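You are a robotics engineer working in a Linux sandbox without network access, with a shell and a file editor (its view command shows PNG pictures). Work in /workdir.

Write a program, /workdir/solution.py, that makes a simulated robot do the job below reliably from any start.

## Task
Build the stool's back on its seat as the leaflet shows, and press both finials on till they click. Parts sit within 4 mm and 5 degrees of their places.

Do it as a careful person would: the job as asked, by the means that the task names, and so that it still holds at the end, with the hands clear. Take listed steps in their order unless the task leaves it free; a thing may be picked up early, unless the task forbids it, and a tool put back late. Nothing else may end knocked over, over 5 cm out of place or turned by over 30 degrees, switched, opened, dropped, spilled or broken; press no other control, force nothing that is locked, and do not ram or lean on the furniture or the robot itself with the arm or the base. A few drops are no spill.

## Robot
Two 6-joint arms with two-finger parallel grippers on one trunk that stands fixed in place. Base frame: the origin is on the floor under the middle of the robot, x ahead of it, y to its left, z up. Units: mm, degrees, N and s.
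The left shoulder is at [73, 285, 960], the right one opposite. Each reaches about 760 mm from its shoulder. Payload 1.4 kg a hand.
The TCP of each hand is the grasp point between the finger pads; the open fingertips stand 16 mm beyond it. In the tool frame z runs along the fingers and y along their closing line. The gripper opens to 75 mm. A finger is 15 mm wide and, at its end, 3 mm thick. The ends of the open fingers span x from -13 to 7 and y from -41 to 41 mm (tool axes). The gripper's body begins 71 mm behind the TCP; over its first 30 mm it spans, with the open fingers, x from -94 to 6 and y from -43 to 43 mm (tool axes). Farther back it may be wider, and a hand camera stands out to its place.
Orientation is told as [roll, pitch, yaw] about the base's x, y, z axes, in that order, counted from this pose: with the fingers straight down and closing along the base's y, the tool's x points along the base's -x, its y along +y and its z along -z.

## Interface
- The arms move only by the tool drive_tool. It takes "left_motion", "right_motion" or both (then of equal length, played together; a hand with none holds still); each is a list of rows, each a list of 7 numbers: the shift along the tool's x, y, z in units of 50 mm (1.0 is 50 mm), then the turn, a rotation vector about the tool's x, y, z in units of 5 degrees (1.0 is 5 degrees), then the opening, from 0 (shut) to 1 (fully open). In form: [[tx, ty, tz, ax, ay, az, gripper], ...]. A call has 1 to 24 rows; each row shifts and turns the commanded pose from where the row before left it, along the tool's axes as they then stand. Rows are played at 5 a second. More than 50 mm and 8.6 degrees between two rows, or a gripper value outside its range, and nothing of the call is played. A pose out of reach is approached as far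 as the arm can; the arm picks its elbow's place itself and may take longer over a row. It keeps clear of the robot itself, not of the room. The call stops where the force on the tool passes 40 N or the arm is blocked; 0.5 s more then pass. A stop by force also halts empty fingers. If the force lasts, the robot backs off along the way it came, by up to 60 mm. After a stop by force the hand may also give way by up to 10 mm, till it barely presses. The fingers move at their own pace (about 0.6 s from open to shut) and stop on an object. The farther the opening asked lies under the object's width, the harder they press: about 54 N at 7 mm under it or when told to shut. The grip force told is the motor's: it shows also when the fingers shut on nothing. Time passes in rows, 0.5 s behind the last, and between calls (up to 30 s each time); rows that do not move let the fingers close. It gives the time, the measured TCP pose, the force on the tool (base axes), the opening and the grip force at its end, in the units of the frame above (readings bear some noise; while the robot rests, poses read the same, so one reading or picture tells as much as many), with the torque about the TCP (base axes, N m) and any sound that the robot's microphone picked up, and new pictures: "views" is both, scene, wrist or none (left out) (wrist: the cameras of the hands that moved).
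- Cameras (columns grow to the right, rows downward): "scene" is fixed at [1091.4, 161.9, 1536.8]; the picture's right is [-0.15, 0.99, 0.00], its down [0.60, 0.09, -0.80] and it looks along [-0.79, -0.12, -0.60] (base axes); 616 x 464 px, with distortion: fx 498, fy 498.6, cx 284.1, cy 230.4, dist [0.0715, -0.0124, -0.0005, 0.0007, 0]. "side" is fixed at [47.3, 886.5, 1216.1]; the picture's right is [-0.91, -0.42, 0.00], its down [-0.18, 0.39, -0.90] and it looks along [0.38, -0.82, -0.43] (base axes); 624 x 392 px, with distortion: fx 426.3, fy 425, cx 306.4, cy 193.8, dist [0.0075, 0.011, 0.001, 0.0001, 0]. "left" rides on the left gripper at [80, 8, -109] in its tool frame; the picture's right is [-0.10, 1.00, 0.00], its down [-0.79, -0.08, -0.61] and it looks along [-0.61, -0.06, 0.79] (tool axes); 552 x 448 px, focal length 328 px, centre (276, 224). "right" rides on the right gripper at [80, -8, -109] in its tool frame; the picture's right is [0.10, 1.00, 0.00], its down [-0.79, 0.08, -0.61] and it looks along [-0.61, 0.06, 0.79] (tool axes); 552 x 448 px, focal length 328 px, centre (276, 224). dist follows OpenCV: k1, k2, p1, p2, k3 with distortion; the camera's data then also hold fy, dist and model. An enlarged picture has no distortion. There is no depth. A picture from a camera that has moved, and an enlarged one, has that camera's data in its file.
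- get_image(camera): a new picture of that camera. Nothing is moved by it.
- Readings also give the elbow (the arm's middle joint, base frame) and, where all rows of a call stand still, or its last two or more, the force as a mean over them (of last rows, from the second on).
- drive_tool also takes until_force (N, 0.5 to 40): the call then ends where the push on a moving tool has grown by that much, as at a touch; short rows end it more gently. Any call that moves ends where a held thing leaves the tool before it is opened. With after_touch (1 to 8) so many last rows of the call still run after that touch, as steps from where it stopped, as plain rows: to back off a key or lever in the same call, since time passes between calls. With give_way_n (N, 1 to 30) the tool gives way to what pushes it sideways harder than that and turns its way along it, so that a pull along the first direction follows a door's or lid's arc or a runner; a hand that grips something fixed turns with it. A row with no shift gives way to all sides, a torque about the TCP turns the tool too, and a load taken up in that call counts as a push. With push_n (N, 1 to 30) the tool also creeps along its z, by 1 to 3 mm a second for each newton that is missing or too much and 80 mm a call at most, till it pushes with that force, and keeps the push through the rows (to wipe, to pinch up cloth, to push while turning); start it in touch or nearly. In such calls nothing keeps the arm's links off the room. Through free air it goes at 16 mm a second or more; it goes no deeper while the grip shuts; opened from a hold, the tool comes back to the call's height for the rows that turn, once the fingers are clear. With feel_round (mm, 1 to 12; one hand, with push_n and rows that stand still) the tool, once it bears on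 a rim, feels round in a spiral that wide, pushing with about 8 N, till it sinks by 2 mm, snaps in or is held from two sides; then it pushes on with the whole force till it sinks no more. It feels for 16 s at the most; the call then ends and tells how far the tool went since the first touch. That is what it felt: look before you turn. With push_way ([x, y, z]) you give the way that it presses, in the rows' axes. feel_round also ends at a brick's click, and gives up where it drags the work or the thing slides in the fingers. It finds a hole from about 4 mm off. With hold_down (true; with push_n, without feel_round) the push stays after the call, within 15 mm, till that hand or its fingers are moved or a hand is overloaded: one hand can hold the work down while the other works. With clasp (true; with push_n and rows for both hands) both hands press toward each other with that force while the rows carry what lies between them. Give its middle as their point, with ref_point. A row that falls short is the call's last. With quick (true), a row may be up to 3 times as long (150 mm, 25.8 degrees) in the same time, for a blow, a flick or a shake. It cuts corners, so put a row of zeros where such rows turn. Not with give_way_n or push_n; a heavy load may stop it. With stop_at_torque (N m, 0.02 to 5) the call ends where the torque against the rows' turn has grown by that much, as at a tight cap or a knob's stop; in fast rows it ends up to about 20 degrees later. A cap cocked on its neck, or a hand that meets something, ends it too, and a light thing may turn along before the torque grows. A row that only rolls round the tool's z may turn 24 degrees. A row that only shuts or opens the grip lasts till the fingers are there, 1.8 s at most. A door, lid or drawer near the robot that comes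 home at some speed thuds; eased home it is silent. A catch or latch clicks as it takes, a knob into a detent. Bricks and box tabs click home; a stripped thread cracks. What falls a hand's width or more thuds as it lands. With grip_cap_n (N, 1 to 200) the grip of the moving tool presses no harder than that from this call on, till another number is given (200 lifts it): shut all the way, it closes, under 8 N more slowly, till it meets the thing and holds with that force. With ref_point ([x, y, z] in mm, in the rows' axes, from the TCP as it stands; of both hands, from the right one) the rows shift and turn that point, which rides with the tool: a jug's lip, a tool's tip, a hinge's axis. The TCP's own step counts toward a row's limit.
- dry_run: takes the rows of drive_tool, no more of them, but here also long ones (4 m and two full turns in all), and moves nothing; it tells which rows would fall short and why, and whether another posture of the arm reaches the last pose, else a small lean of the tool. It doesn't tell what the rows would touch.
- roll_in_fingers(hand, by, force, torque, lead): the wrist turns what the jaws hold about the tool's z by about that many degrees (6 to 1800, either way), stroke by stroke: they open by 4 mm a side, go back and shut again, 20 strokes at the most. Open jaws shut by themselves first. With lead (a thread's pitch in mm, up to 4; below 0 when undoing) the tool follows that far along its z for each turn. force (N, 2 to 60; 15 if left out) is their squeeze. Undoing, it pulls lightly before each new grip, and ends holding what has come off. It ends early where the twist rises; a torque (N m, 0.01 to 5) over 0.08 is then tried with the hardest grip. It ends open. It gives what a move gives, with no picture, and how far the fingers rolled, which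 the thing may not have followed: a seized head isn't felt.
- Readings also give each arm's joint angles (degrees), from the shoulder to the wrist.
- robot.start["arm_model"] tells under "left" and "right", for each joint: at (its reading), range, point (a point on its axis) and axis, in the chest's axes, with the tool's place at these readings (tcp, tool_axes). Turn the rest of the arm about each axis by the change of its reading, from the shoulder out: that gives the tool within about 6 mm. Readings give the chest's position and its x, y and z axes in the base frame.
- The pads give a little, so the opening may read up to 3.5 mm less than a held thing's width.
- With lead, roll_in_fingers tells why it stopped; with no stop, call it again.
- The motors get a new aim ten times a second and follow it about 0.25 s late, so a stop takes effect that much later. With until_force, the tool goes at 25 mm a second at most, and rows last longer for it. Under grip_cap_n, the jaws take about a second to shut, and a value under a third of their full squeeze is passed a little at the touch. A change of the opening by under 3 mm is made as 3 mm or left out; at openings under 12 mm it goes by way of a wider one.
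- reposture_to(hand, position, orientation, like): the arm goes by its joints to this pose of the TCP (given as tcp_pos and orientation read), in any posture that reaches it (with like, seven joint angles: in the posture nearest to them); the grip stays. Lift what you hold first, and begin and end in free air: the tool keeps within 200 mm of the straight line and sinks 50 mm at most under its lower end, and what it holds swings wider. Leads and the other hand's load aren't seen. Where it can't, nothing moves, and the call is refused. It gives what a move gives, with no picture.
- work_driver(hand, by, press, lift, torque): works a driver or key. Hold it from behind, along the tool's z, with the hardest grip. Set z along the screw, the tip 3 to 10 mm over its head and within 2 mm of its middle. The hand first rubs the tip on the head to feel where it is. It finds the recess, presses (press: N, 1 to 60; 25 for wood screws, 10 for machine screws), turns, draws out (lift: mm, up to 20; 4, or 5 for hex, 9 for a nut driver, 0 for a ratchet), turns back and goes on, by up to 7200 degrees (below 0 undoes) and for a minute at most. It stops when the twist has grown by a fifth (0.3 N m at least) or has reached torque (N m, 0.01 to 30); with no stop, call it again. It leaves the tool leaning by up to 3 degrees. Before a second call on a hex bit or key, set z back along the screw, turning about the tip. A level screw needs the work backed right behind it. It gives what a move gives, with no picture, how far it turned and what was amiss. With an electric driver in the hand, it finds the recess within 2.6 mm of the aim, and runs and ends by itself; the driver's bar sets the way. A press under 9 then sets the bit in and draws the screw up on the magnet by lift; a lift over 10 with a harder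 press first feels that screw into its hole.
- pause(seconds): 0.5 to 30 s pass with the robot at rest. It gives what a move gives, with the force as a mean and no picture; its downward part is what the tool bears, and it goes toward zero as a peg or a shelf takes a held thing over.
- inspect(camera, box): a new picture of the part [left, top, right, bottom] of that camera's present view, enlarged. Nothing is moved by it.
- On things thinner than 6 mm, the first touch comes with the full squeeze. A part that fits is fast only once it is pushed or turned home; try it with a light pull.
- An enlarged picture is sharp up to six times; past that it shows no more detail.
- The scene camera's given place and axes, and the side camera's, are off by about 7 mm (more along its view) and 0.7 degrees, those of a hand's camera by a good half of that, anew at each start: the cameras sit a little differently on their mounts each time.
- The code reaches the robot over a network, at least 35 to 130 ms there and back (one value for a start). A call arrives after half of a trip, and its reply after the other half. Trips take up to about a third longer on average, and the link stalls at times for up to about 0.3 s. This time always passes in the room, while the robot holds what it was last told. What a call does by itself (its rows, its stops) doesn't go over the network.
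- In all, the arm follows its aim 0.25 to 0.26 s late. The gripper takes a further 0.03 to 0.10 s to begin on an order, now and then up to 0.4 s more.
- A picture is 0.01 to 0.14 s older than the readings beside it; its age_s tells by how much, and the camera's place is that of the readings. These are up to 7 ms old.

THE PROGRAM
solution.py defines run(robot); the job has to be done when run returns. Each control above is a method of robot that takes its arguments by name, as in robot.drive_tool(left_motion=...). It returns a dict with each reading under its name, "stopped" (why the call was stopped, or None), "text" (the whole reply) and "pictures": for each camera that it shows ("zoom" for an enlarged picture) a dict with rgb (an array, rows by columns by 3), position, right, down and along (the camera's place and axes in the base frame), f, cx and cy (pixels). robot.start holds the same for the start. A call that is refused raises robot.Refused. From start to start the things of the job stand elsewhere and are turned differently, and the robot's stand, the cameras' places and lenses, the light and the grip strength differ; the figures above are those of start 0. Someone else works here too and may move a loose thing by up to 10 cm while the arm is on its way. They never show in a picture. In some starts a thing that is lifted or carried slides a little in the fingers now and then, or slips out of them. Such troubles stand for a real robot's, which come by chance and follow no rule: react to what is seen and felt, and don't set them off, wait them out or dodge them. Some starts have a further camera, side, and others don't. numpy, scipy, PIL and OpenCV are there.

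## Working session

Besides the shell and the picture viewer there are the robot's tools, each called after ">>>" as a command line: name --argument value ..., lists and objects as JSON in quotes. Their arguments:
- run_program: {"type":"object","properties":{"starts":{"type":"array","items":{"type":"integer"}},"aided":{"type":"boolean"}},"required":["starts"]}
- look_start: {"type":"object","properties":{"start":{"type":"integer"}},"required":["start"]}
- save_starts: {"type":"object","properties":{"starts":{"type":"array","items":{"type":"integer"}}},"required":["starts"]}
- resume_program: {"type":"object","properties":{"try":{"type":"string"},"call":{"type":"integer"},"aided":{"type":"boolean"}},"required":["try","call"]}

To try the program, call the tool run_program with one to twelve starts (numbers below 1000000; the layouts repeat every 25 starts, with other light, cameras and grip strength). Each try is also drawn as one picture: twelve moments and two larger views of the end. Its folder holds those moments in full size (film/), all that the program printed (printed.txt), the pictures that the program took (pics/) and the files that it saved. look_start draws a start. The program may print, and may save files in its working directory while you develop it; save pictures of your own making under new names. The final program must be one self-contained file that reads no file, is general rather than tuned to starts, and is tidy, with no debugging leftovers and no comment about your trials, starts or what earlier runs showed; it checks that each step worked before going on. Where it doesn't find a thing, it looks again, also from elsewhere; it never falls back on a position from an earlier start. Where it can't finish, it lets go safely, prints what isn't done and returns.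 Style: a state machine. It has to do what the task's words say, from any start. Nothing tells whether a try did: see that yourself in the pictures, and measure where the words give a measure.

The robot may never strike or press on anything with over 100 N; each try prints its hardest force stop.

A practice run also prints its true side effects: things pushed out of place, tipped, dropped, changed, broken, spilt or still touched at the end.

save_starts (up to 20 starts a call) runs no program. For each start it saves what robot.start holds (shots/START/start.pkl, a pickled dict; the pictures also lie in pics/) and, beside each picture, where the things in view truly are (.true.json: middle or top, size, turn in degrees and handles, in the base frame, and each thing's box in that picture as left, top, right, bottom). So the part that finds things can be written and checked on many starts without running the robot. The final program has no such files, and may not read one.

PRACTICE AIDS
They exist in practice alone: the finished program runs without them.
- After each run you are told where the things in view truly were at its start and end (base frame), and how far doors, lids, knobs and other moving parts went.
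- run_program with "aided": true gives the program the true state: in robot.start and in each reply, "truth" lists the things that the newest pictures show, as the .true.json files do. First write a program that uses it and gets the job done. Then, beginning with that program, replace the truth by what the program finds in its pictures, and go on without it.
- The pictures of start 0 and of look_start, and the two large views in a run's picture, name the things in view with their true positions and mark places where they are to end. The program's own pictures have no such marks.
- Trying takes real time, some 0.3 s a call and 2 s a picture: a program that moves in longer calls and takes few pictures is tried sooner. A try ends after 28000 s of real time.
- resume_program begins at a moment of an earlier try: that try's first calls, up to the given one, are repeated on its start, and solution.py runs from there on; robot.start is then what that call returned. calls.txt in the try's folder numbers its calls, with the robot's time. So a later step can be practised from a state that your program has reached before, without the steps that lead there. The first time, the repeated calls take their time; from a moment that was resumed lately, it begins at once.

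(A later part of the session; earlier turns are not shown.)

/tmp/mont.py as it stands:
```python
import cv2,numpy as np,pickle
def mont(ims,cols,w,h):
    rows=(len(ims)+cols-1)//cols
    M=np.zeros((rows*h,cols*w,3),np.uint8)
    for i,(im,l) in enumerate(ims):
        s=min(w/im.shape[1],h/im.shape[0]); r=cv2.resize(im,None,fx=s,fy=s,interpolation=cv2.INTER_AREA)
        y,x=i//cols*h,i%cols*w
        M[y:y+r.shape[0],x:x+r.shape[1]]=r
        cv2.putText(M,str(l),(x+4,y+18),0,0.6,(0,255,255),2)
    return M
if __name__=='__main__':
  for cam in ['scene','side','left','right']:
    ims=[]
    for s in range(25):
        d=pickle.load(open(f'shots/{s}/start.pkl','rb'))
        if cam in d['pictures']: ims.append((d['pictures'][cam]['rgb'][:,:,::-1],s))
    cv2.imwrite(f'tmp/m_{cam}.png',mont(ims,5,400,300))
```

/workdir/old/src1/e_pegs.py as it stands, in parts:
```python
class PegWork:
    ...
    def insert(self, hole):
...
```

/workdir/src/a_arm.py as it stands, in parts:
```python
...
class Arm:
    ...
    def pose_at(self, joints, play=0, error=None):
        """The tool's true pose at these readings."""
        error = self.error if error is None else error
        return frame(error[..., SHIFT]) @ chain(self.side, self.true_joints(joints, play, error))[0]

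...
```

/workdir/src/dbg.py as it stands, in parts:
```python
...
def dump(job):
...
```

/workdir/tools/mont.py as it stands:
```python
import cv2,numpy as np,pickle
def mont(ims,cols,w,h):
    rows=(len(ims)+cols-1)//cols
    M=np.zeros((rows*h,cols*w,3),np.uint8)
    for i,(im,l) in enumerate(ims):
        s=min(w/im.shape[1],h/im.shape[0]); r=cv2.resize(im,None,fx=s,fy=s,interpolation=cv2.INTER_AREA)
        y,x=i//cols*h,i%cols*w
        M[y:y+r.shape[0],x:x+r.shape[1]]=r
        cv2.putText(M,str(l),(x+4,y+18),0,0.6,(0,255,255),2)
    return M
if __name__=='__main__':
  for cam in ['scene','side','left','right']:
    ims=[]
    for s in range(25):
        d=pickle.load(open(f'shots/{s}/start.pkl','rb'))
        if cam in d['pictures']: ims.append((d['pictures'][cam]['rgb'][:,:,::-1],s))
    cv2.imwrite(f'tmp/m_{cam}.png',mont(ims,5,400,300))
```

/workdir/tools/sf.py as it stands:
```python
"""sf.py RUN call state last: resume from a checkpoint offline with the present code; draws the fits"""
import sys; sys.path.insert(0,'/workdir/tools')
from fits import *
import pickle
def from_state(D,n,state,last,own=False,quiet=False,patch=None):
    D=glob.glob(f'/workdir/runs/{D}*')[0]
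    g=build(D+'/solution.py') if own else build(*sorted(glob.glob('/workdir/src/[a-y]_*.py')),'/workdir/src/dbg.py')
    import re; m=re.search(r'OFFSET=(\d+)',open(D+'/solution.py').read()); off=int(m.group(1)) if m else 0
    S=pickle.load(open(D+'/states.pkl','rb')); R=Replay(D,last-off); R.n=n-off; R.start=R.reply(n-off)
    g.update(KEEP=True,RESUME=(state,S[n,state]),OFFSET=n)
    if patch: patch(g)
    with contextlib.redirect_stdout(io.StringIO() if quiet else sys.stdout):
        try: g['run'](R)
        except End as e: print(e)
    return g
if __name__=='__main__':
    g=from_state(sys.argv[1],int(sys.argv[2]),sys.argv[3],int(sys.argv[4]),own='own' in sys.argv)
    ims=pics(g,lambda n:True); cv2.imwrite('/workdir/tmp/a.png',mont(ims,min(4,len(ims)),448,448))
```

```bash
cd /workdir && grep -A400 "TAKE #[0-9]*.*rail" runs/020_start11/printed.txt | cut -c1-200 | head -190
```

```text
TAKE #283 t=577 left rail no. 9 at [ 55.8 364.7 -12.6] cost 8 tilt 35 head 86 -> rail
   fit rail #286 l [134.3 324.4 -30.9] moved [ 0.1  0.9 -2.1] lean 0.9@-109 yaw 152.1 q 0.92
   approach left 2 miss [ 3.5 -1.9  2. ] bias [-0.  -0.3 -0.1 -0.3  0.4  0.1]
FIT_IN #291 t=597 
   fit group #298 l [1.  1.2 1.8] moved [1.2 1.8 1.6] lean 0.5@72 yaw 0.0 q 0.52
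   fit group #298 r [ 2.8 -0.2 -1.6] moved [ 2.6 -0.3 -1.4] lean 0.2@138 yaw -0.1 q 0.94
   fit rail #298 lr [  6.1   2.7 196.9] moved [1.6 0.2 0.4] lean 1.5@-87 yaw 1.8 q 0.75
   approach left 3 miss [ 0.   3.2 -7.1] [-0.2  3.2 -3.9] bias [ 0.2 -1.2 -0.1 -0.7 -0.5  0.3]
   fit group #303 l [0.  1.2 3.6] moved [0.  1.3 3.6] lean 0.1@75 yaw -0.0 q 0.64
   fit group #303 r [ 2.7 -0.2 -2.9] moved [ 2.6 -0.5 -2.8] lean 0.1@170 yaw -0.2 q 0.90
   fit rail #303 lr [  0.5   3.1 173.7] moved [ 0.5 -0.  -0.5] lean 1.2@-87 yaw 0.1 q 0.70
   approach left 1 miss [-0.5  0.6 -2.6] [ 0.1  0.6 -1.5] bias [ 0.2 -1.3 -0.1 -0.8 -0.6  0.4]
   fit group #306 l [1.5 0.8 1.7] moved [1.3 0.5 2.1] lean 0.3@-144 yaw -0.1 q 0.63
   fit group #306 r [ 2.8 -0.4 -2.2] moved [ 2.6 -0.8 -1.9] lean 0.2@168 yaw -0.2 q 0.92
   fit rail #306 lr [ -0.2   0.2 178.6] moved [ 0.2 -0.4 -0.7] lean 1.0@12 yaw -0.2 q 0.81
   sink: tcp off [-1.3  0.5  0.1] turn [-0.1  0.3  0.3] F [ 6.4 -0.3  2.1] w 29.8
CHECK #307 t=634 
   release: off [-1.1  0.3  0.3] lean 0.3@13 yaw 0.3 F [ 6.4 -0.3  2.1] w 29.8
   fit group #311 l [0.  0.2 2.4] moved [-0.1  0.7  2.6] lean 0.4@102 yaw -0.0 q 0.73
   fit group #311 r [ 2.6 -0.9 -0.6] moved [ 2.7 -1.  -0.7] lean 0.2@78 yaw -0.2 q 0.92
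   fit rail #311 lr [ -0.4  -0.2 130.4] moved [-0.4  0.3  0.3] lean 0.3@-78 yaw 0.4 q 0.74
LOOK #311 t=638 
   fit finial #314 r [ 267.5 -225.5  -17.8] moved [-0.4 -0.2  0.3] lean 79.0@132 yaw 132.0 q 0.93
TAKE #314 t=644 right finial no. 10 at [ 253.  -209.5  -13.6] cost 56 tilt 50 head -13 -> (array([-112.,   35.,   15.]), 79)
   fit finial #317 r [ 270.5 -224.4  -16.6] moved [3.  1.2 1.2] lean 79.0@132 yaw 132.0 q 0.83
   approach right 2 miss [-0.   2.3  3.5] bias [-0.   0.5 -1.2  0.6  0.1  0.4]
SET_DOWN #322 t=667 
   release: off [3.5 6.6 3.5] lean 79.3@-140 yaw -92.6 F [-3.7 -5.2  4.1] w 27.8
LOOK #330 t=688 
   fit finial #335 l [-93.8  63.5   9.9] moved [-0.3  0.2  0.5] lean 79.0@-140 yaw -140.8 q 0.79
TAKE #335 t=699 left finial no. 10 at [-110.6   49.8   14.1] cost 24 tilt 48 head 39 -> (array([-112.,  105.,   22.]), 0)
   fit finial #338 l [-92.5  63.5  11.2] moved [1.3 0.  1.3] lean 79.0@-140 yaw -140.8 q 0.68
   approach left 2 miss [-0.4 -2.1  2.5] bias [ 0.1 -0.3 -0.3 -0.2  0.2  0.5]
SET_DOWN #343 t=725 
   release: off [ 0.9 -1.4  0. ] lean 0.6@-171 yaw 105.0 F [-1.3  0.5  1.5] w 27.8
LOOK #348 t=739 
   fit finial #351 l [-107.3  104.9    1.1] moved [ 0.  -0.1  0.1] lean 0.0@0 yaw 0.0 q 0.93
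TAKE #351 t=744 left finial no. 10 at [-107.3  104.9   23.1] cost 4 tilt 15 head -15 -> left finial
   fit finial #354 l [-108.9  105.3    1.6] moved [-1.6  0.3  0.5] lean 0.0@0 yaw 0.0 q 0.84
   approach left 2 miss [ 1.5 -0.3  0.6] bias [ 0.2 -0.4  0.1 -0.3  0.2  0.4]
FIT_IN #359 t=762 
   fit group #365 l [ 0.9  0.3 -0.3] moved [ 0.9  0.3 -0.3] lean 0.1@85 yaw -0.0 q 0.90
   fit group #365 l [ 0.6 -0.3  0.1] moved [ 0.6 -0.3  0.1] lean 0.0@0 yaw 0.0 q 0.58
   fit group #365 r [-0.2 -1.1  0.4] moved [-0.1 -1.4  0.2] lean 0.1@16 yaw -0.2 q 0.73
   fit group #365 r [0.2 0.2 0.1] moved [0.2 0.2 0.1] lean 0.0@0 yaw 0.0 q 0.69
   fit finial #365 lr [ 50.4 119.3 199.5] moved [ 1.4 -2.3 -1.9] lean 0.9@111 yaw 7.8 q 0.86
   approach left 3 miss [ 0.2  1.  -0.4] bias [ 0.2 -0.8  0.7 -0.6  0.   0.3]
   fit group #370 l [ 0.  -1.4 -3.2] moved [-0.2 -1.9 -2.8] lean 0.4@-125 yaw -0.1 q 0.87
   fit group #370 l [-3.1  0.4 -0.2] moved [-3.1  0.4 -0.2] lean 0.0@0 yaw 0.0 q 0.53
   fit group #370 r [ 0.2 -1.1  0.1] moved [ 0.3 -1.4  0.1] lean 0.1@-68 yaw -0.1 q 0.63
   fit group #370 r [-0.4 -0.9 -0.2] moved [-0.4 -0.9 -0.2] lean 0.0@0 yaw 0.0 q 0.64
   fit finial #370 lr [ 49.2 126.5 179. ] moved [ 0.3  2.6 -0.6] lean 1.1@-170 yaw 7.4 q 0.68
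   approach left 2 miss [ 0.2 -0.1 -0.1] bias [ 0.2 -0.9  0.9 -0.6 -0.   0.3]
   fit group #374 l [ 1.7  0.8 -1.3] moved [ 1.2  0.  -0.5] lean 0.5@-160 yaw -0.3 q 0.90
   fit group #374 l [-3.4  3.2 -0.4] moved [-3.4  3.2 -0.4] lean 0.0@0 yaw 0.0 q 0.66
   fit group #374 r [ 0.3 -1.4  1. ] moved [ 0.3 -1.5  0.9] lean 0.1@39 yaw -0.1 q 0.62
   fit group #374 r [-0.5 -1.  -0. ] moved [-0.5 -1.  -0. ] lean 0.0@0 yaw 0.0 q 0.42
   fit finial #374 lr [ 47.3 119.6 182.8] moved [-0.6 -3.1  2.9] lean 1.7@9 yaw 7.5 q 0.67
   fit finial #374 lr [ 47.7 119.9 181.6] moved [ 0.7 -3.3  1.7] lean 4.2@-13 yaw 7.5 q 0.67
   approach left 1 miss [-0.4  0.1 -0.1] bias [ 0.2 -0.8  0.8 -0.5 -0.1  0.3]
   fit group #377 l [-0.3 -0.5 -0.7] moved [-0.6 -0.6 -0.3] lean 0.2@-157 yaw -0.0 q 0.87
   fit group #377 l [-2.4  3.4 -0.3] moved [-2.4  3.4 -0.3] lean 0.0@0 yaw 0.0 q 0.53
   fit group #377 r [ 1.3 -0.4  0. ] moved [ 1.2 -0.5  0.2] lean 0.1@-168 yaw -0.0 q 0.61
   fit group #377 r [-0.4 -0.9 -0.1] moved [-0.4 -0.9 -0.1] lean 0.0@0 yaw 0.0 q 0.51
   fit finial #377 lr [ 47.4 122.1 180.5] moved [-1.9 -0.6  0.5] lean 3.5@171 yaw 7.7 q 0.82
   sink: tcp off [ 2.4 -0.1 12.5] turn [-0.4 -2.1  0.2] F [-6.2  1.1  3.1] w 28.2
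   approach left 2 miss [ 0.3  0.4 -0. ] bias [ 0.2 -0.9  1.1 -0.7  0.1  0.5]
   fit group #384 l [ 1.2 -0.7 -0.6] moved [ 0.6 -1.1  0.3] lean 0.6@-153 yaw -0.1 q 0.89
   fit group #384 l [-3.2  0.7 -0.3] moved [-3.2  0.7 -0.3] lean 0.0@0 yaw 0.0 q 0.52
   fit group #384 r [ 1.8  0.6 -0.5] moved [ 1.8  0.7 -0.4] lean 0.1@129 yaw -0.0 q 0.66
   fit group #384 r [-0.8 -1.6 -0.3] moved [-0.8 -1.6 -0.3] lean 0.0@0 yaw 0.0 q 0.44
   fit finial #384 lr [ 50.5 126.1 178.8] moved [ 2.   2.8 -1.1] lean 0.8@-24 yaw 7.3 q 0.74
   approach left 3 miss [0.1 0.1 0.3] bias [ 0.3 -1.   1.1 -0.8 -0.1  0.5]
   fit group #389 l [ 1.3  1.6 -0.7] moved [ 0.8  1.5 -0. ] lean 0.4@-179 yaw -0.1 q 0.88
   fit group #389 l [-2.2  2.7 -0.2] moved [-2.2  2.7 -0.2] lean 0.0@0 yaw 0.0 q 0.57
   fit group #389 r [ 0.7 -0.5 -0.1] moved [ 0.8 -0.7 -0.3] lean 0.1@-20 yaw -0.1 q 0.62
   fit group #389 r [-0.5 -1.  -0.1] moved [-0.5 -1.  -0.1] lean 0.0@0 yaw 0.0 q 0.51
   fit finial #389 lr [ 47.1 120.4 181.1] moved [-1.9 -2.2  0.8] lean 1.6@149 yaw 7.7 q 0.81
   approach left 1 miss [-0.3  0.1 -0.5] bias [ 0.2 -0.9  1.  -0.7 -0.2  0.3]
   fit group #392 l [ 1.8  0.1 -0.1] moved [1.3 0.2 0.6] lean 0.4@171 yaw 0.0 q 0.89
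   fit group #392 l [-3.   0.4 -0.3] moved [-3.   0.4 -0.3] lean 0.0@0 yaw 0.0 q 0.53
   fit group #392 r [ 1.  -0.3 -0.6] moved [ 1.  -0.6 -0.6] lean 0.0@-60 yaw -0.1 q 0.62
   fit group #392 r [-0.8 -1.7  0.3] moved [-0.8 -1.7  0.3] lean 0.0@0 yaw 0.0 q 0.47
   fit finial #392 lr [ 49.1 125.4 178.7] moved [ 1.6  2.4 -0.8] lean 1.6@-21 yaw 7.8 q 0.82
   approach left 1 miss [-0.7  0.1  0.3] bias [ 0.2 -0.9  0.9 -0.7 -0.2  0.4]
   fit group #395 l [ 0.9  1.4 -0.9] moved [ 0.4  2.  -0.2] lean 0.5@-168 yaw 0.4 q 0.89
   fit group #395 l [-2.1  3.1 -0.2] moved [-2.1  3.1 -0.2] lean 0.0@0 yaw 0.0 q 0.68
   fit group #395 r [ 0.4 -1.4  0.3] moved [ 0.5 -1.6  0.2] lean 0.1@-50 yaw -0.1 q 0.61
   fit group #395 r [-0.7 -1.3 -0.3] moved [-0.7 -1.3 -0.3] lean 0.0@0 yaw 0.0 q 0.58
   fit finial #395 lr [ 47.  120.5 181.4] moved [-1.2 -2.4  1.1] lean 1.2@176 yaw 7.2 q 0.82
   approach left 2 miss [-0.2 -0.7  0.2] bias [ 0.1 -1.   1.2 -0.8 -0.1  0.5]
   fit group #399 l [ 1.6 -0.4 -2. ] moved [ 0.9 -0.9 -1. ] lean 0.7@-153 yaw -0.1 q 0.88
   fit group #399 l [-1.4  3.8 -0.2] moved [-1.4  3.8 -0.2] lean 0.0@0 yaw 0.0 q 0.54
   fit group #399 r [ 0.8 -1.4  0.6] moved [ 0.9 -1.5  0.6] lean 0.0@-36 yaw -0.0 q 0.62
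   fit group #399 r [-0.6 -1.2 -0.3] moved [-0.6 -1.2 -0.3] lean 0.0@0 yaw 0.0 q 0.40
   fit finial #399 lr [ 47.6 121.6 179.9] moved [-0.3 -0.3 -0.3] lean 0.7@15 yaw 7.3 q 0.78
   sink: tcp off [ 3.4 -1.  13.2] turn [-0.7 -2.3 -0.2] F [ 4.7 -0.7  7.3] w 28.2
   approach left 1 miss [-0.7  0.1  0.7] bias [ 0.1 -0.9  1.2 -0.9 -0.3  0.4]
   fit group #405 l [ 0.7 -0.1  1.1] moved [ 0.1 -0.2  1.9] lean 0.5@166 yaw -0.1 q 0.88
   fit group #405 l [-2.2  3.2 -0.2] moved [-2.2  3.2 -0.2] lean 0.0@0 yaw 0.0 q 0.56
   fit group #405 r [ 1.3 -1.   0.1] moved [ 1.3 -1.1  0.2] lean 0.0@113 yaw -0.1 q 0.59
   fit group #405 r [-0.8 -1.5 -0.4] moved [-0.8 -1.5 -0.4] lean 0.0@0 yaw 0.0 q 0.58
   fit finial #405 lr [ 48.  123.  180.7] moved [ 0.2  0.2 -0. ] lean 0.2@-167 yaw 7.6 q 0.83
   sink: tcp off [ 5.4  0.1 13.1] turn [-0.5 -2.3  0.2] F [ 4.4 -0.8 10.1] w 28.2
   approach left 1 miss [-0.1 -0.2  0.8] bias [ 0.1 -0.9  1.3 -1.  -0.1  0.6]
   fit group #411 l [ 1.7  0.6 -0.6] moved [1.1 0.5 0.2] lean 0.5@-163 yaw 0.1 q 0.90
   fit group #411 l [-3.2  0.6 -0.2] moved [-3.2  0.6 -0.2] lean 0.0@0 yaw 0.0 q 0.55
   fit group #411 r [ 1.6 -1.   0.3] moved [ 1.6 -1.   0.3] lean 0.0@104 yaw -0.0 q 0.64
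   fit group #411 r [-1.  -1.9 -0.4] moved [-1.  -1.9 -0.4] lean 0.0@0 yaw 0.0 q 0.56
   fit finial #411 lr [ 49.3 125.1 179.7] moved [ 1.3  2.2 -1.1] lean 1.0@-31 yaw 7.0 q 0.79
   sink: tcp off [ 4.1  0.7 12.5] turn [-0.3 -2.6  0.2] F [ 5.2 -0.6  7.5] w 28.2
the left finial does not go in
RECOVER #414 t=868 
FIT_IN #417 t=874 
   fit group #423 l [ 0.5  0.3 -0.2] moved [0.2 0.7 0.2] lean 0.3@144 yaw 0.1 q 0.88
   fit group #423 l [-1.8  3.  -0.2] moved [-1.8  3.  -0.2] lean 0.0@0 yaw 0.0 q 0.64
   fit group #423 r [ 1.3 -1.7  2.1] moved [ 1.3 -1.8  2.1] lean 0.1@90 yaw -0.2 q 0.74
   fit group #423 r [-0.5 -0.2 -0. ] moved [-0.5 -0.2 -0. ] lean 0.0@0 yaw 0.0 q 0.59
   fit finial #423 lr [ 46.4 122.1 198. ] moved [-1.3 -1.6  0.7] lean 0.8@141 yaw 0.6 q 0.76
   approach left 1 miss [-0.3  0.2  0.6] bias [ 0.1 -1.1  1.7 -1.4 -0.2  0.5]
   fit group #426 l [ 1.7 -0.4  0.2] moved [1.2 0.  0.9] lean 0.4@150 yaw 0.1 q 0.87
   fit group #426 l [-1.  -0.7 -0. ] moved [-1.  -0.7 -0. ] lean 0.0@0 yaw 0.0 q 0.43
   fit group #426 r [ 1.3 -1.6  2.1] moved [ 1.3 -1.8  2.1] lean 0.1@78 yaw -0.1 q 0.68
   fit group #426 r [-1.6 -1.4 -0.5] moved [-1.6 -1.4 -0.5] lean 0.0@0 yaw 0.0 q 0.55
   fit finial #426 lr [ 49.2 125.8 178.6] moved [ 1.4  2.6 -2.1] lean 1.1@-22 yaw 0.4 q 0.80
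   approach left 3 miss [-0.  -1.1  0.4] bias [ 0.2 -0.9  1.3 -1.1 -0.2  0.7]
   fit group #431 l [ 1.   1.4 -0.2] moved [0.5 1.8 0.5] lean 0.5@157 yaw 0.2 q 0.88
   fit group #431 l [-2.2  2.8 -0.3] moved [-2.2  2.8 -0.3] lean 0.0@0 yaw 0.0 q 0.69
   fit group #431 r [ 2.4 -1.3  1.7] moved [ 2.3 -1.5  1.9] lean 0.2@135 yaw -0.2 q 0.71
   fit group #431 r [-0.9 -0.9 -0.3] moved [-0.9 -0.9 -0.3] lean 0.0@0 yaw 0.0 q 0.50
   fit finial #431 lr [ 46.8 120.  182.1] moved [-1.1 -1.9  1.7] lean 1.2@-25 yaw -0.0 q 0.69
   approach left 1 miss [-0.4 -0.3  0.6] bias [ 0.1 -0.7  1.1 -1.  -0.3  0.6]
   fit group #434 l [-0.2 -0.7 -1.4] moved [-0.5 -0.5 -0.9] lean 0.3@151 yaw -0.0 q 0.85
   fit group #434 l [-2.4  0.5 -0.2] moved [-2.4  0.5 -0.2] lean 0.0@0 yaw 0.0 q 0.56
   fit group #434 r [ 2.2 -1.5  1.2] moved [ 2.2 -1.7  1.3] lean 0.1@103 yaw -0.2 q 0.69
   fit group #434 r [-1.1 -1.  -0.2] moved [-1.1 -1.  -0.2] lean 0.0@0 yaw 0.0 q 0.57
   fit finial #434 lr [ 49.4 124.2 181.2] moved [1.5 1.5 0.6] lean 0.6@-109 yaw 0.2 q 0.68
   approach left 2 miss [-0.3 -0.5 -0.5] bias [ 0.1 -0.5  0.7 -0.8 -0.2  0.7]
   fit group #438 l [ 0.4 -1.4 -2. ] moved [-0.5 -1.  -0.7] lean 0.8@158 yaw 0.0 q 0.86
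   fit group #438 l [-1.1  2.7 -0.2] moved [-1.1  2.7 -0.2] lean 0.0@0 yaw 0.0 q 0.47
   fit group #438 r [ 2.6 -1.3  1.5] moved [ 2.6 -1.5  1.6] lean 0.1@145 yaw -0.1 q 0.68
   fit group #438 r [-0.6 -0.1 -0.1] moved [-0.6 -0.1 -0.1] lean 0.0@0 yaw 0.0 q 0.32
   fit finial #438 lr [ 45.6 120.2 177.5] moved [-2.5 -1.9 -2. ] lean 0.9@99 yaw -0.2 q 0.72
   approach left 1 miss [-0.1  0.3 -1.8] bias [ 0.1 -0.7  0.8 -0.9 -0.1  0.6]
   fit group #441 l [ 0.1 -2.   1.5] moved [-0.5 -2.   2.4] lean 0.6@161 yaw -0.1 q 0.86
   fit group #441 l [-1.5  3.4 -0.2] moved [-1.5  3.4 -0.2] lean 0.0@0 yaw 0.0 q 0.65
   fit group #441 r [ 2.3 -1.7  0.7] moved [ 2.3 -1.8  0.7] lean 0.1@94 yaw -0.1 q 0.73
   fit group #441 r [-0.2 -0.3 -0. ] moved [-0.2 -0.3 -0. ] lean 0.0@0 yaw 0.0 q 0.45
   fit finial #441 lr [ 47.8 122.8 180.1] moved [-0.4 -0.3  1.9] lean 0.5@-10 yaw 0.4 q 0.77
   sink: tcp off [ 4.8 -0.3 13.2] turn [-0.5 -2.7  0.2] F [ 4.4 -0.7  8.4] w 28.2
   approach left 1 miss [ 0.7 -0.1  0.8] bias [ 0.2 -0.5  0.7 -0.7 -0.1  0.6]
   fit group #447 l [ 0.7 -0.2  0.4] moved [-0.  -0.   1.4] lean 0.6@174 yaw 0.0 q 0.87
   fit group #447 l [-3.4 -0.2 -0.3] moved [-3.4 -0.2 -0.3] lean 0.0@0 yaw 0.0 q 0.44
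   fit group #447 r [ 2.5 -2.1  1.2] moved [ 2.5 -2.   1.2] lean 0.2@99 yaw -0.1 q 0.68
   fit group #447 r [-0.2 -0.2 -0. ] moved [-0.2 -0.2 -0. ] lean 0.0@0 yaw 0.0 q 0.48
   fit finial #447 lr [ 52.7 125.2 179.5] moved [ 3.7  2.2 -1.4] lean 0.5@-85 yaw -0.1 q 0.72
   approach left 3 miss [-1.   0.4  0.3] bias [ 0.3 -0.5  0.5 -0.6 -0.2  0.5]
   fit group #452 l [ 0.9  0.4 -1. ] moved [ 0.3  0.9 -0.2] lean 0.6@145 yaw 0.1 q 0.88
   fit group #452 l [-2.2  2.6 -0.3] moved [-2.2  2.6 -0.3] lean 0.0@0 yaw 0.0 q 0.70
   fit group #452 r [ 2.7 -1.8  0.7] moved [ 2.7 -1.9  0.7] lean 0.1@93 yaw -0.1 q 0.63
   fit group #452 r [-0.8 -0.7 -0.2] moved [-0.8 -0.7 -0.2] lean 0.0@0 yaw 0.0 q 0.55
   fit finial #452 lr [ 45.2 121.6 182.4] moved [-2.2 -1.5  2.1] lean 0.2@66 yaw 0.2 q 0.64
   fit finial #452 lr [ 46.2 120.8 184.4] moved [-3.1 -2.1  4. ] lean 5.1@173 yaw 0.2 q 0.64
   approach left 1 miss [0.4 0.5 0.1] bias [ 0.4 -0.5  0.6 -0.6 -0.1  0.5]
   fit group #455 l [ 0.7 -0.8  0.6] moved [-0.  -0.4  1.6] lean 0.7@156 yaw 0.0 q 0.87
   fit group #455 l [-2.5 -2.  -0.1] moved [-2.5 -2.  -0.1] lean 0.0@0 yaw 0.0 q 0.64
   fit group #455 r [ 3.9 -1.7  0.1] moved [ 3.8 -1.8  0.1] lean 0.1@-116 yaw 0.0 q 0.61
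   fit group #455 r [-1.2 -0.8  0.1] moved [-1.2 -0.8  0.1] lean 0.0@0 yaw 0.0 q 0.36
   fit finial #455 lr [ 49.4 126.8 175.3] moved [ 1.3  2.9 -4.8] lean 2.2@-36 yaw 0.0 q 0.76
   approach left 1 miss [ 0.6 -0.5 -0.7] bias [ 0.3 -0.7  0.7 -0.7 -0.1  0.4]
   fit group #458 l [ 1.   0.5 -1.4] moved [ 0.5  0.4 -0.7] lean 0.5@166 yaw -0.1 q 0.88
   fit group #458 l [-2.   3.1 -0.2] moved [-2.   3.1 -0.2] lean 0.0@0 yaw 0.0 q 0.66
   fit group #458 r [ 2.2 -2.3  1.6] moved [ 2.2 -2.4  1.5] lean 0.1@66 yaw -0.2 q 0.65
   fit group #458 r [-1.4 -1.3 -0.4] moved [-1.4 -1.3 -0.4] lean 0.0@0 yaw 0.0 q 0.50
   fit finial #458 lr [ 47.  120.4 180.6] moved [-2.1 -2.   1.3] lean 0.1@-116 yaw 0.1 q 0.69
   sink: tcp off [ 4.7 -1.8 12.2] turn [-0.3 -2.3  0. ] F [ 3.4 -0.5  8.5] w 27.8
   approach left 2 miss [ 0.2  0.1 -0. ] bias [ 0.3 -0.7  0.6 -0.6 -0.   0.7]
   fit group #465 l [ 0.5 -2.3 -0.3] moved [-0.3 -2.3  0.8] lean 0.8@144 yaw -0.3 q 0.88
   fit group #465 l [-1.5  2.9 -0.2] moved [-1.5  2.9 -0.2] lean 0.0@0 yaw 0.0 q 0.68
   fit group #465 r [ 2.9 -1.9  1. ] moved [ 3.  -1.9  0.9] lean 0.0@50 yaw -0.0 q 0.66
   fit group #465 r [-1.1 -1.1 -0.3] moved [-1.1 -1.1 -0.3] lean 0.0@0 yaw 0.0 q 0.50
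   fit finial #465 lr [ 47.5 121.8 180.7] moved [-1.2 -1.2  0.7] lean 0.4@-89 yaw -0.1 q 0.68
   sink: tcp off [ 2.  -0.8  3.3] turn [ 0.1 -0.7  0. ] F [ 5.3 -0.4  5.8] w 27.8
PRESS #466 t=963 
   lean 10 tcp [-2.3  1.5 -3.3] turn [0.5 0.5 0.1] F [-4.   1.2  9. ] w 27.8
   lean 14 tcp [-3.7  2.  -4.4] turn [0.6 0.9 0.2] F [-3.1 -0.2 13.3] w 27.8
  SOUND 469 heard snap
   lean 18 tcp [-3.9  3.  -6. ] turn [1.2 1.1 0.2] F [-0.3  0.3 18.3] w 27.8
   lean 0 tcp [-3.1  2.8 -0.7] turn [1.  0.5 0.2] F [-1.9  0.9 -1. ] w 27.8
   release: off [-1.   2.1  2.6] lean 1.1@-99 yaw 0.2 F [-1.9  0.9 -1. ] w 27.8
```

```bash
cd /workdir && cat tools/fits.py | head -80; rm -f tmp/a.png; OMP_NUM_THREADS=1 python tools/sf.py 020_start11 359 fit_in 377 own 2>&1 | cut -c1-160 | tail -30
```

```text
"""fits.py RUN exp.py first last [cols]: replay and draw the fits between two call numbers"""
import sys,json,io,contextlib; sys.path.insert(0,'/workdir/tools')
from rp import *
def replay(D,exp,upto=10**9,quiet=True,own=False):
    g=build(D+'/solution.py') if own else build(*sorted(glob.glob('src/[a-y]_*.py')),'src/dbg.py',exp); g['KEEP']=True
    with contextlib.redirect_stdout(io.StringIO() if quiet else sys.stdout):
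        try: g['run'](Replay(D,upto))
        except End as e: print(e)
    return g
def pics(g,sel,crop=True,like=False):
    ims=[]
    for part,views,pose,r,n,cams,shown in g['FITS']:
        if not sel(n): continue
        for v,cam,sh in zip(views,cams,shown):
            p,nr=part.outline(g['place'](g['inverse'](r[0])@cam)); u=g['rays'](cam,g['apply'](r[0],p))*v.focal+v.centre
            sc,hid=g['edge_scores'](v,part,(v.camera@g['inverse'](cam)@r[0])[None],p,nr,1.5)
            H,W=v.rgb.shape[:2]; lo=np.clip(u.min(0)-25,0,[W-20,H-20]); hi=np.clip(u.max(0)+25,20,[W,H]); c=(lo+hi)/2; s=max(hi-lo); k=448/s
            M=np.array([[k,0,224-k*c[0]],[0,k,224-k*c[1]]])
            src=v.rgb[:,:,::-1] if not like else cv2.cvtColor((v.layer(part.tint)[...,3]*255).astype(np.uint8),cv2.COLOR_GRAY2BGR)
            im=cv2.warpAffine(np.ascontiguousarray(src),M,(448,448))
            for x,a,h,o in zip(u@M[:,:2].T+M[:,2],sc[0],hid[0],sh): cv2.circle(im,tuple((x*16).clip(-1e5,1e5).astype(int).tolist()),14,(128,128,128) if not o else (255,0,0) if h else (0,255,0) if a>.38 else (0,0,255),-1,cv2.LINE_AA,4)
            ims.append((im[::-1,::-1].copy(),'#%d %s %.2f'%(n,v.arm.name[0],r[1])))
    return ims
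if __name__=='__main__':
    a,b=int(sys.argv[3]),int(sys.argv[4]); g=replay(sys.argv[1],sys.argv[2],b+1,own=sys.argv[2]=='own')
    ims=pics(g,lambda n:a<=n<=b); cv2.imwrite('tmp/a.png',mont(ims,4,448,448)); print(len(ims))
FIT_IN #359 t=0 
   fit group #365 l [ 0.9  0.3 -0.3] moved [ 0.9  0.3 -0.3] lean 0.1@85 yaw -0.0 q 0.90
   fit group #365 l [ 0.6 -0.3  0.1] moved [ 0.6 -0.3  0.1] lean 0.0@0 yaw 0.0 q 0.58
   fit group #365 r [-0.2 -1.1  0.4] moved [-0.1 -1.4  0.2] lean 0.1@16 yaw -0.2 q 0.73
   fit group #365 r [0.2 0.2 0.1] moved [0.2 0.2 0.1] lean 0.0@0 yaw 0.0 q 0.69
   fit finial #365 lr [ 50.4 119.3 199.5] moved [ 1.4 -2.3 -1.9] lean 0.9@111 yaw 7.8 q 0.86
   approach left 3 miss [ 0.2  1.  -0.4] bias [ 0.2 -0.8  0.7 -0.6  0.   0.3]
   fit group #370 l [ 0.  -1.4 -3.2] moved [-0.2 -1.9 -2.8] lean 0.4@-125 yaw -0.1 q 0.87
   fit group #370 l [-3.1  0.4 -0.2] moved [-3.1  0.4 -0.2] lean 0.0@0 yaw 0.0 q 0.53
   fit group #370 r [ 0.2 -1.1  0.1] moved [ 0.3 -1.4  0.1] lean 0.1@-68 yaw -0.1 q 0.63
   fit group #370 r [-0.4 -0.9 -0.2] moved [-0.4 -0.9 -0.2] lean 0.0@0 yaw 0.0 q 0.64
   fit finial #370 lr [ 49.2 126.5 179. ] moved [ 0.3  2.6 -0.6] lean 1.1@-170 yaw 7.4 q 0.68
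   approach left 2 miss [ 0.2 -0.1 -0.1] bias [ 0.2 -0.9  0.9 -0.6 -0.   0.3]
   fit group #374 l [ 1.7  0.8 -1.3] moved [ 1.2  0.  -0.5] lean 0.5@-160 yaw -0.3 q 0.90
   fit group #374 l [-3.4  3.2 -0.4] moved [-3.4  3.2 -0.4] lean 0.0@0 yaw 0.0 q 0.66
   fit group #374 r [ 0.3 -1.4  1. ] moved [ 0.3 -1.5  0.9] lean 0.1@39 yaw -0.1 q 0.62
   fit group #374 r [-0.5 -1.  -0. ] moved [-0.5 -1.  -0. ] lean 0.0@0 yaw 0.0 q 0.42
   fit finial #374 lr [ 47.3 119.6 182.8] moved [-0.6 -3.1  2.9] lean 1.7@9 yaw 7.5 q 0.67
   fit finial #374 lr [ 47.7 119.9 181.6] moved [ 0.7 -3.3  1.7] lean 4.2@-13 yaw 7.5 q 0.67
   approach left 1 miss [-0.4  0.1 -0.1] bias [ 0.2 -0.8  0.8 -0.5 -0.1  0.3]
   fit group #377 l [-0.3 -0.5 -0.7] moved [-0.6 -0.6 -0.3] lean 0.2@-157 yaw -0.0 q 0.87
   fit group #377 l [-2.4  3.4 -0.3] moved [-2.4  3.4 -0.3] lean 0.0@0 yaw 0.0 q 0.53
   fit group #377 r [ 1.3 -0.4  0. ] moved [ 1.2 -0.5  0.2] lean 0.1@-168 yaw -0.0 q 0.61
   fit group #377 r [-0.4 -0.9 -0.1] moved [-0.4 -0.9 -0.1] lean 0.0@0 yaw 0.0 q 0.51
   fit finial #377 lr [ 47.4 122.1 180.5] moved [-1.9 -0.6  0.5] lean 3.5@171 yaw 7.7 q 0.82
end of log
```

View /workdir/tmp/a.png

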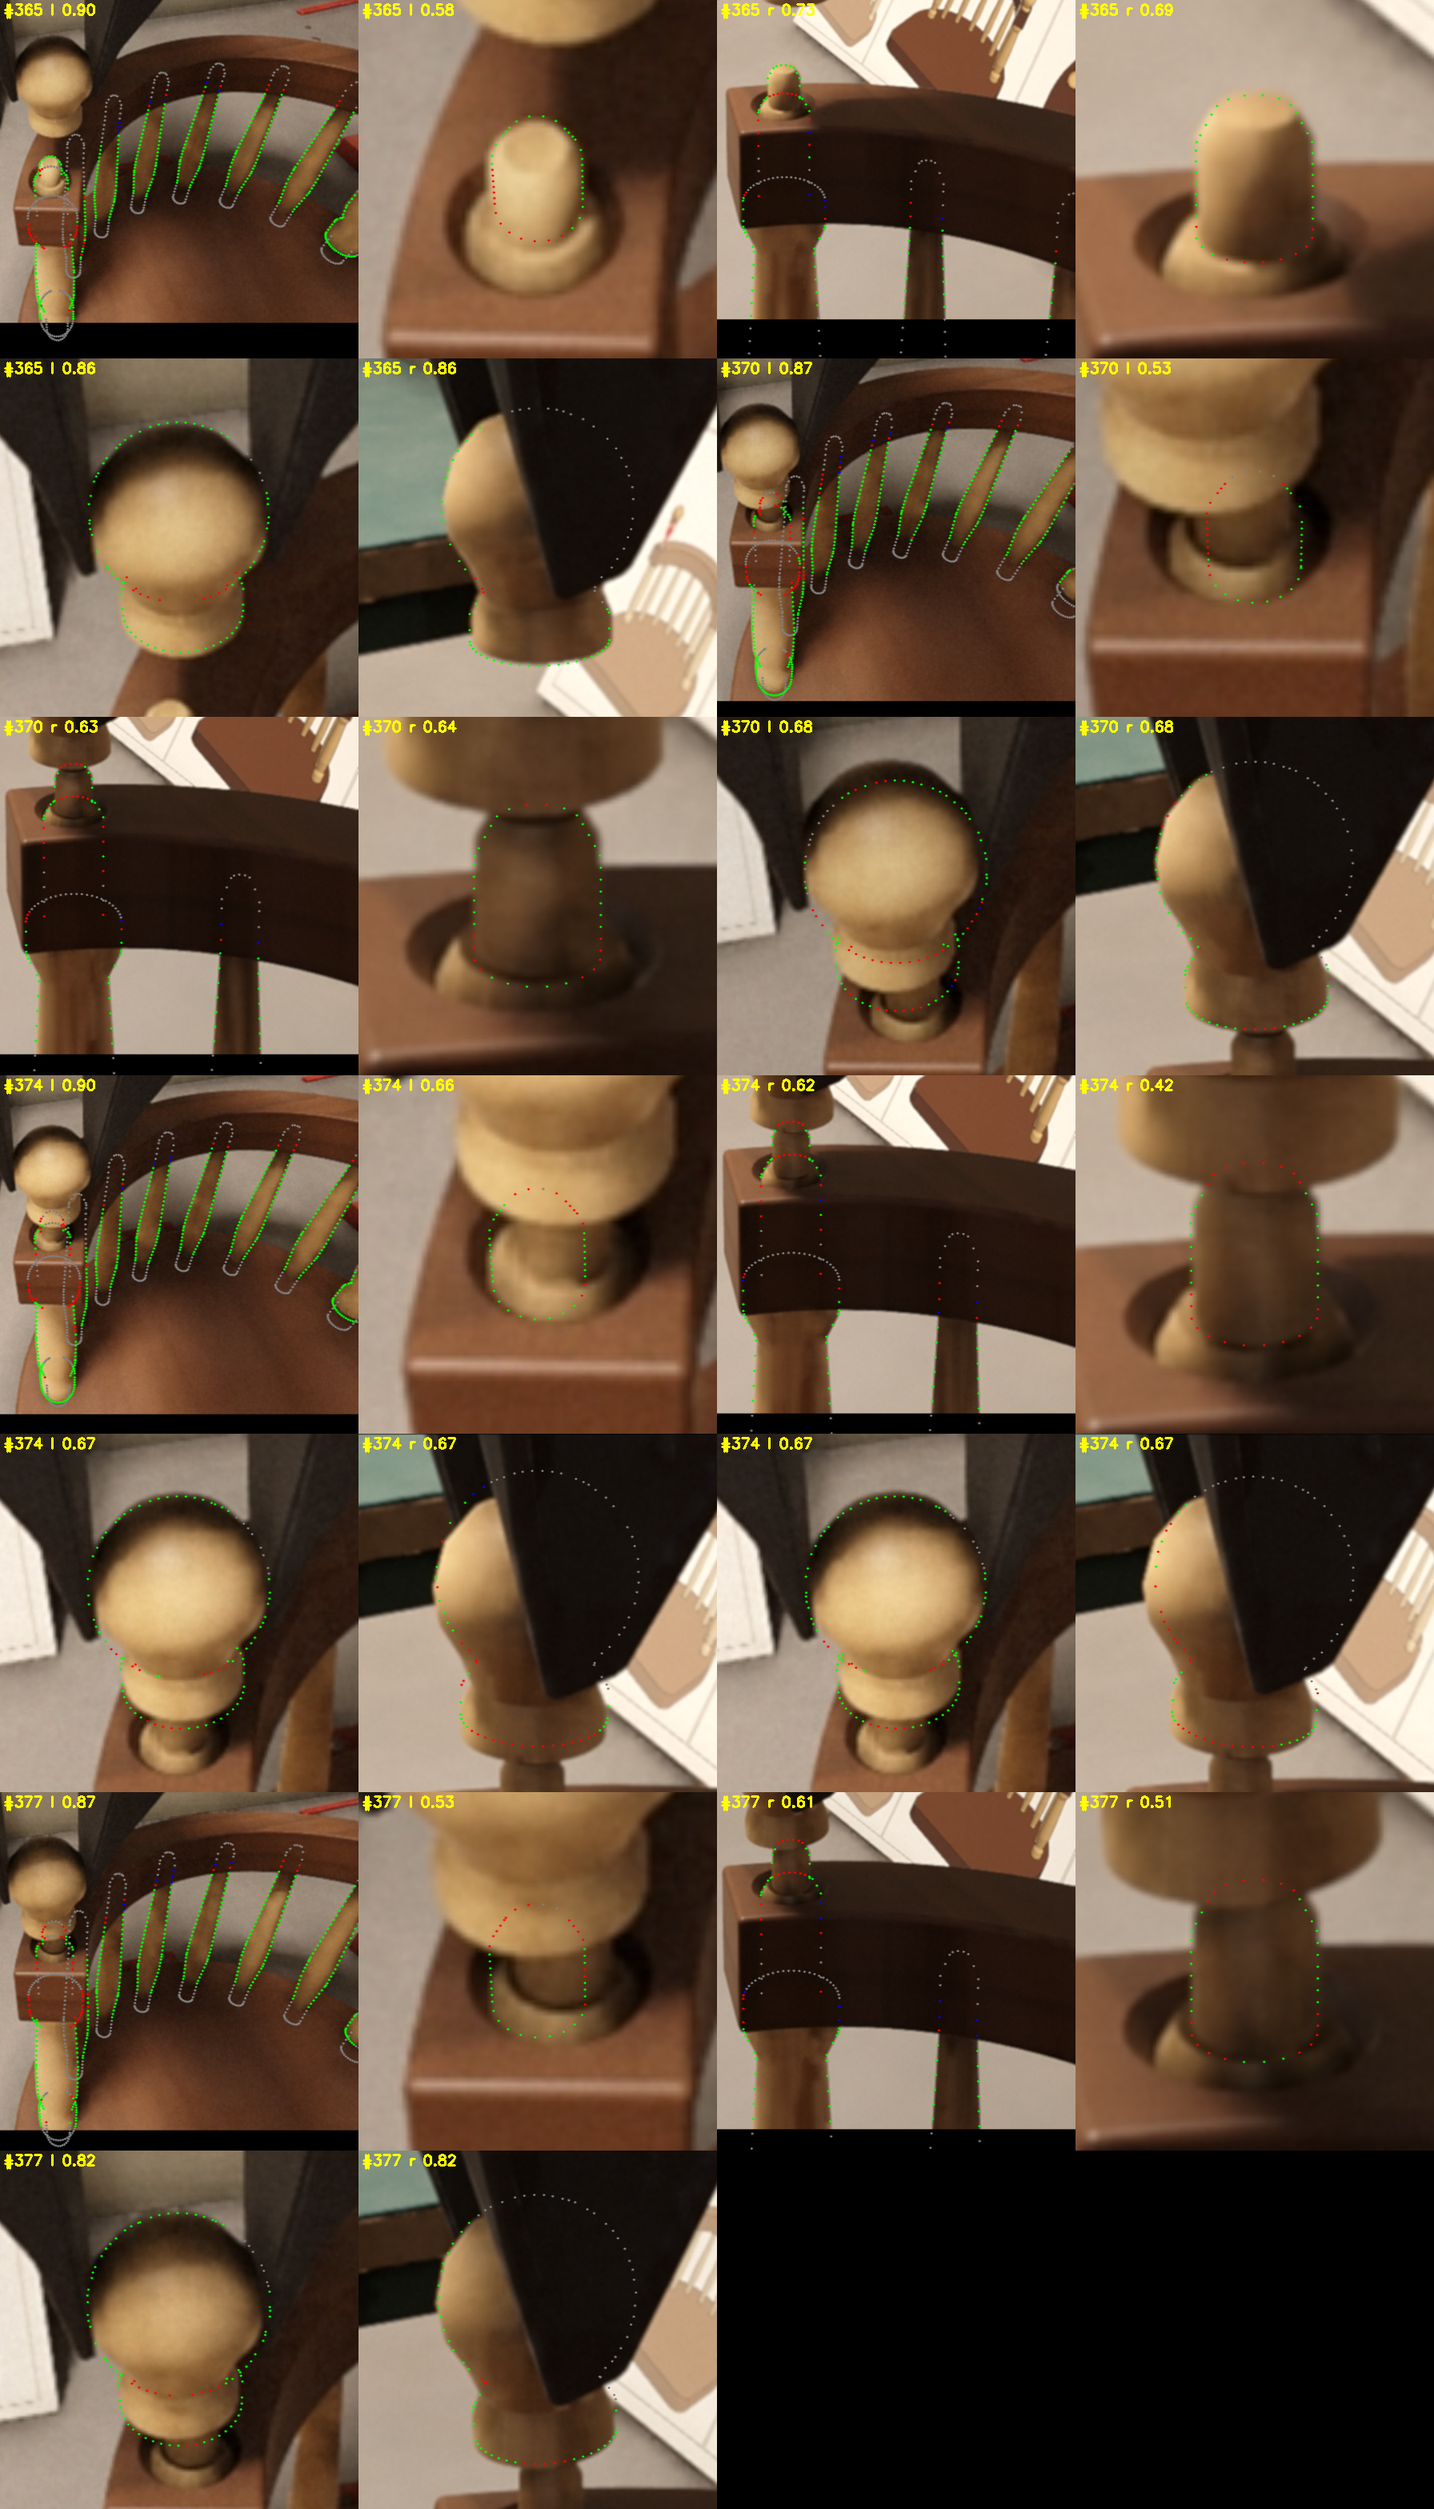

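```bash
cd /workdir && cat tools/rp.py | head -70; grep -n "FIT_IN\|PRESS\|TAKE.*finial" runs/020_start{0,5,11,18}/printed.txt | grep -A30 "finial" | grep -v spindle | cut -c1-150 | grep -A3 "> .* finial" 
```

```text
import sys,time
sys.path.insert(0,'/workdir/tools')
from replay import *
from mont import mont
def build(*files):
    g={}; exec(compile(''.join(open(f).read() for f in files),'sol','exec'),g); return g
def draw(v,pts=None,col=(0,255,0),img=None,r=1):
    im=np.ascontiguousarray(v.rgb[:,:,::-1]).copy() if img is None else img
    if pts is not None and len(pts):
        for u in v.pixels(np.asarray(pts).reshape(-1,3)):
            if np.isfinite(u).all() and abs(u).max()<5000: cv2.circle(im,tuple((u*16).astype(int).tolist()),int(16*r),col,1,cv2.LINE_AA,4)
    return im
def side_on(v,P,z0,z1,half=22,k=6,axis=(0,0,1)):
    P=np.array(P,float); a=np.array(axis,float); e=np.cross(a,v.camera[:3,3]-P); e/=np.linalg.norm(e)
    z,s=np.meshgrid(np.arange(z1,z0,-1/k),np.arange(-half,half,1/k),indexing='ij')
    im=np.ascontiguousarray(v.sample(v.rgb,v.pixels(P+z[...,None]*a+s[...,None]*e))[:,:,::-1])
    for zz in range(int(np.ceil(z0/10)*10),int(z1),10):
        y=min(int((z1-zz)*k),len(im)-1); im[y,::4]=(0,255,0); cv2.putText(im,str(zz),(0,y-2),0,.4,(0,255,255),1)
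    for ss in range(-20,21,5): im[::4,min(int((ss+half)*k),im.shape[1]-1)]=(255,0,0) if ss else (0,0,255)
    return im
def outline(g,v,part,pose,img=None,col=(0,255,0),r=0.8):
    p,n=part.outline(g['place'](g['inverse'](pose)@v.camera)); return draw(v,g['apply'](pose,p),col,img,r)
runs/020_start0/printed.txt:178:TAKE #399 t=848 left finial no. 10 at [-112.5  100.4   23.2] cost 4 tilt 15 head -45 -> left finial
runs/020_start0/printed.txt:181:FIT_IN #407 t=867 
runs/020_start0/printed.txt:213:PRESS #430 t=914 
runs/020_start0/printed.txt:221:TAKE #438 t=931 right finial no. 11 at [  57.5 -515.6  -13.7] cost 25 tilt 39 head -74 -> (array([-112., -105.,   22.]
--
runs/020_start5/printed.txt:176:TAKE #403 t=836 left finial no. 11 at [-109.   100.3   21.9] cost 3 tilt 15 head -52 -> left finial
runs/020_start5/printed.txt:179:FIT_IN #410 t=851 
runs/020_start5/printed.txt:199:PRESS #425 t=882 
runs/020_start5/printed.txt:207:TAKE #433 t=898 right finial no. 10 at [-143.  -246.4  -12.2] cost 24 tilt -18 head 75 -> (array([-112., -105.,   22.]
runs/020_start5/printed.txt:214:TAKE #451 t=944 right finial no. 10 at [-109.2  -97.3   22.5] cost 5 tilt 20 head 52 -> right finial
runs/020_start5/printed.txt:217:FIT_IN #459 t=964 
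runs/020_start5/printed.txt:254:TAKE #504 t=1057 right finial no. 12 at [ -68.5 -272.7  -13.5] cost 56 tilt 4 head 0 -> (array([-112.,  -35.,   15.]),
runs/020_start5/printed.txt:261:TAKE #517 t=1081 right finial no. 12 at [ -70.2 -271.7  -10.9] cost 51 tilt 4 head 0 -> (array([-112.,  -35.,   15.]),
--
runs/020_start11/printed.txt:155:TAKE #351 t=744 left finial no. 10 at [-107.3  104.9   23.1] cost 4 tilt 15 head -15 -> left finial
runs/020_start11/printed.txt:158:FIT_IN #359 t=762 
runs/020_start11/printed.txt:231:FIT_IN #417 t=874 
runs/020_start11/printed.txt:301:PRESS #466 t=963 
--
runs/020_start11/printed.txt:317:TAKE #493 t=1026 right finial no. 11 at [-107.4 -106.5   23.8] cost 7 tilt 25 head 37 -> right finial
runs/020_start11/printed.txt:320:FIT_IN #500 t=1040 
runs/020_start11/printed.txt:392:PRESS #552 t=1138 
runs/020_start18/printed.txt:12:FIT_IN #72 t=143 
--
runs/020_start18/printed.txt:170:TAKE #367 t=763 left finial no. 10 at [-92.  -35.8  21.9] cost 5 tilt 20 head -45 -> left finial
runs/020_start18/printed.txt:173:FIT_IN #375 t=782 
runs/020_start18/printed.txt:200:PRESS #396 t=823 
runs/020_start18/printed.txt:209:TAKE #405 t=844 right finial no. 11 at [ 264.  -190.3  -13.1] cost 37 tilt 46 head 47 -> (array([-112., -105.,   22.]
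runs/020_start18/printed.txt:216:TAKE #424 t=895 right finial no. 11 at [-111.  -103.2   24.4] cost 6 tilt 25 head 37 -> right finial
runs/020_start18/printed.txt:219:FIT_IN #431 t=910 
runs/020_start18/printed.txt:244:PRESS #452 t=953 
```

```bash
cd /workdir && cat > dev/t24.py <<'E'
"""collects the raw views of the finial measurements"""
import sys; sys.path.insert(0,'/workdir/tools')
from sf import *
import copy
out=[]
def patch(g):
    J=g['Job']; old=J.both_views; B=g['Bench']; pic=B.picture; got=[]
    def picture(s,*a,**k):
        v=pic(s,*a,**k); got.append(dict(rgb=v.rgb,camera=v.camera,focal=v.focal,centre=v.centre,white=v.arm.white,screens=copy.deepcopy(v.screens),name=v.arm.name)); return v
    B.picture=picture
    def both(s,pose):
        r=old(s,pose); a=s.move.arm
        out.append(dict(run=cur,n=s.bench.robot.n,views=got[-2:],pose=pose,goal=s.move.goal.name,tool=a.pose,tool0=a.pose_at(a.joints),things=copy.deepcopy(s.space.things),boxes=dict(s.space.boxes))); return r
    J.both_views=both
for cur,n,last in [('020_start0',407,430),('020_start5',410,425),('020_start5',459,485),('020_start11',359,414),('020_start11',417,466),('020_start11',500,552),('020_start18',375,396),('020_start18',431,452)]:
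    from_state(cur,n,'fit_in',last,own=True,quiet=True,patch=patch); print(cur,len(out),flush=True)
pickle.dump(out,open('/workdir/tmp/finial_views.pkl','wb'))
E
OMP_NUM_THREADS=1 timeout 560 python dev/t24.py 2>&1 | tail -20
```

```text
020_start0 5
020_start5 8
020_start5 13
020_start11 24
020_start11 35
020_start11 46
020_start18 50
020_start18 54
```

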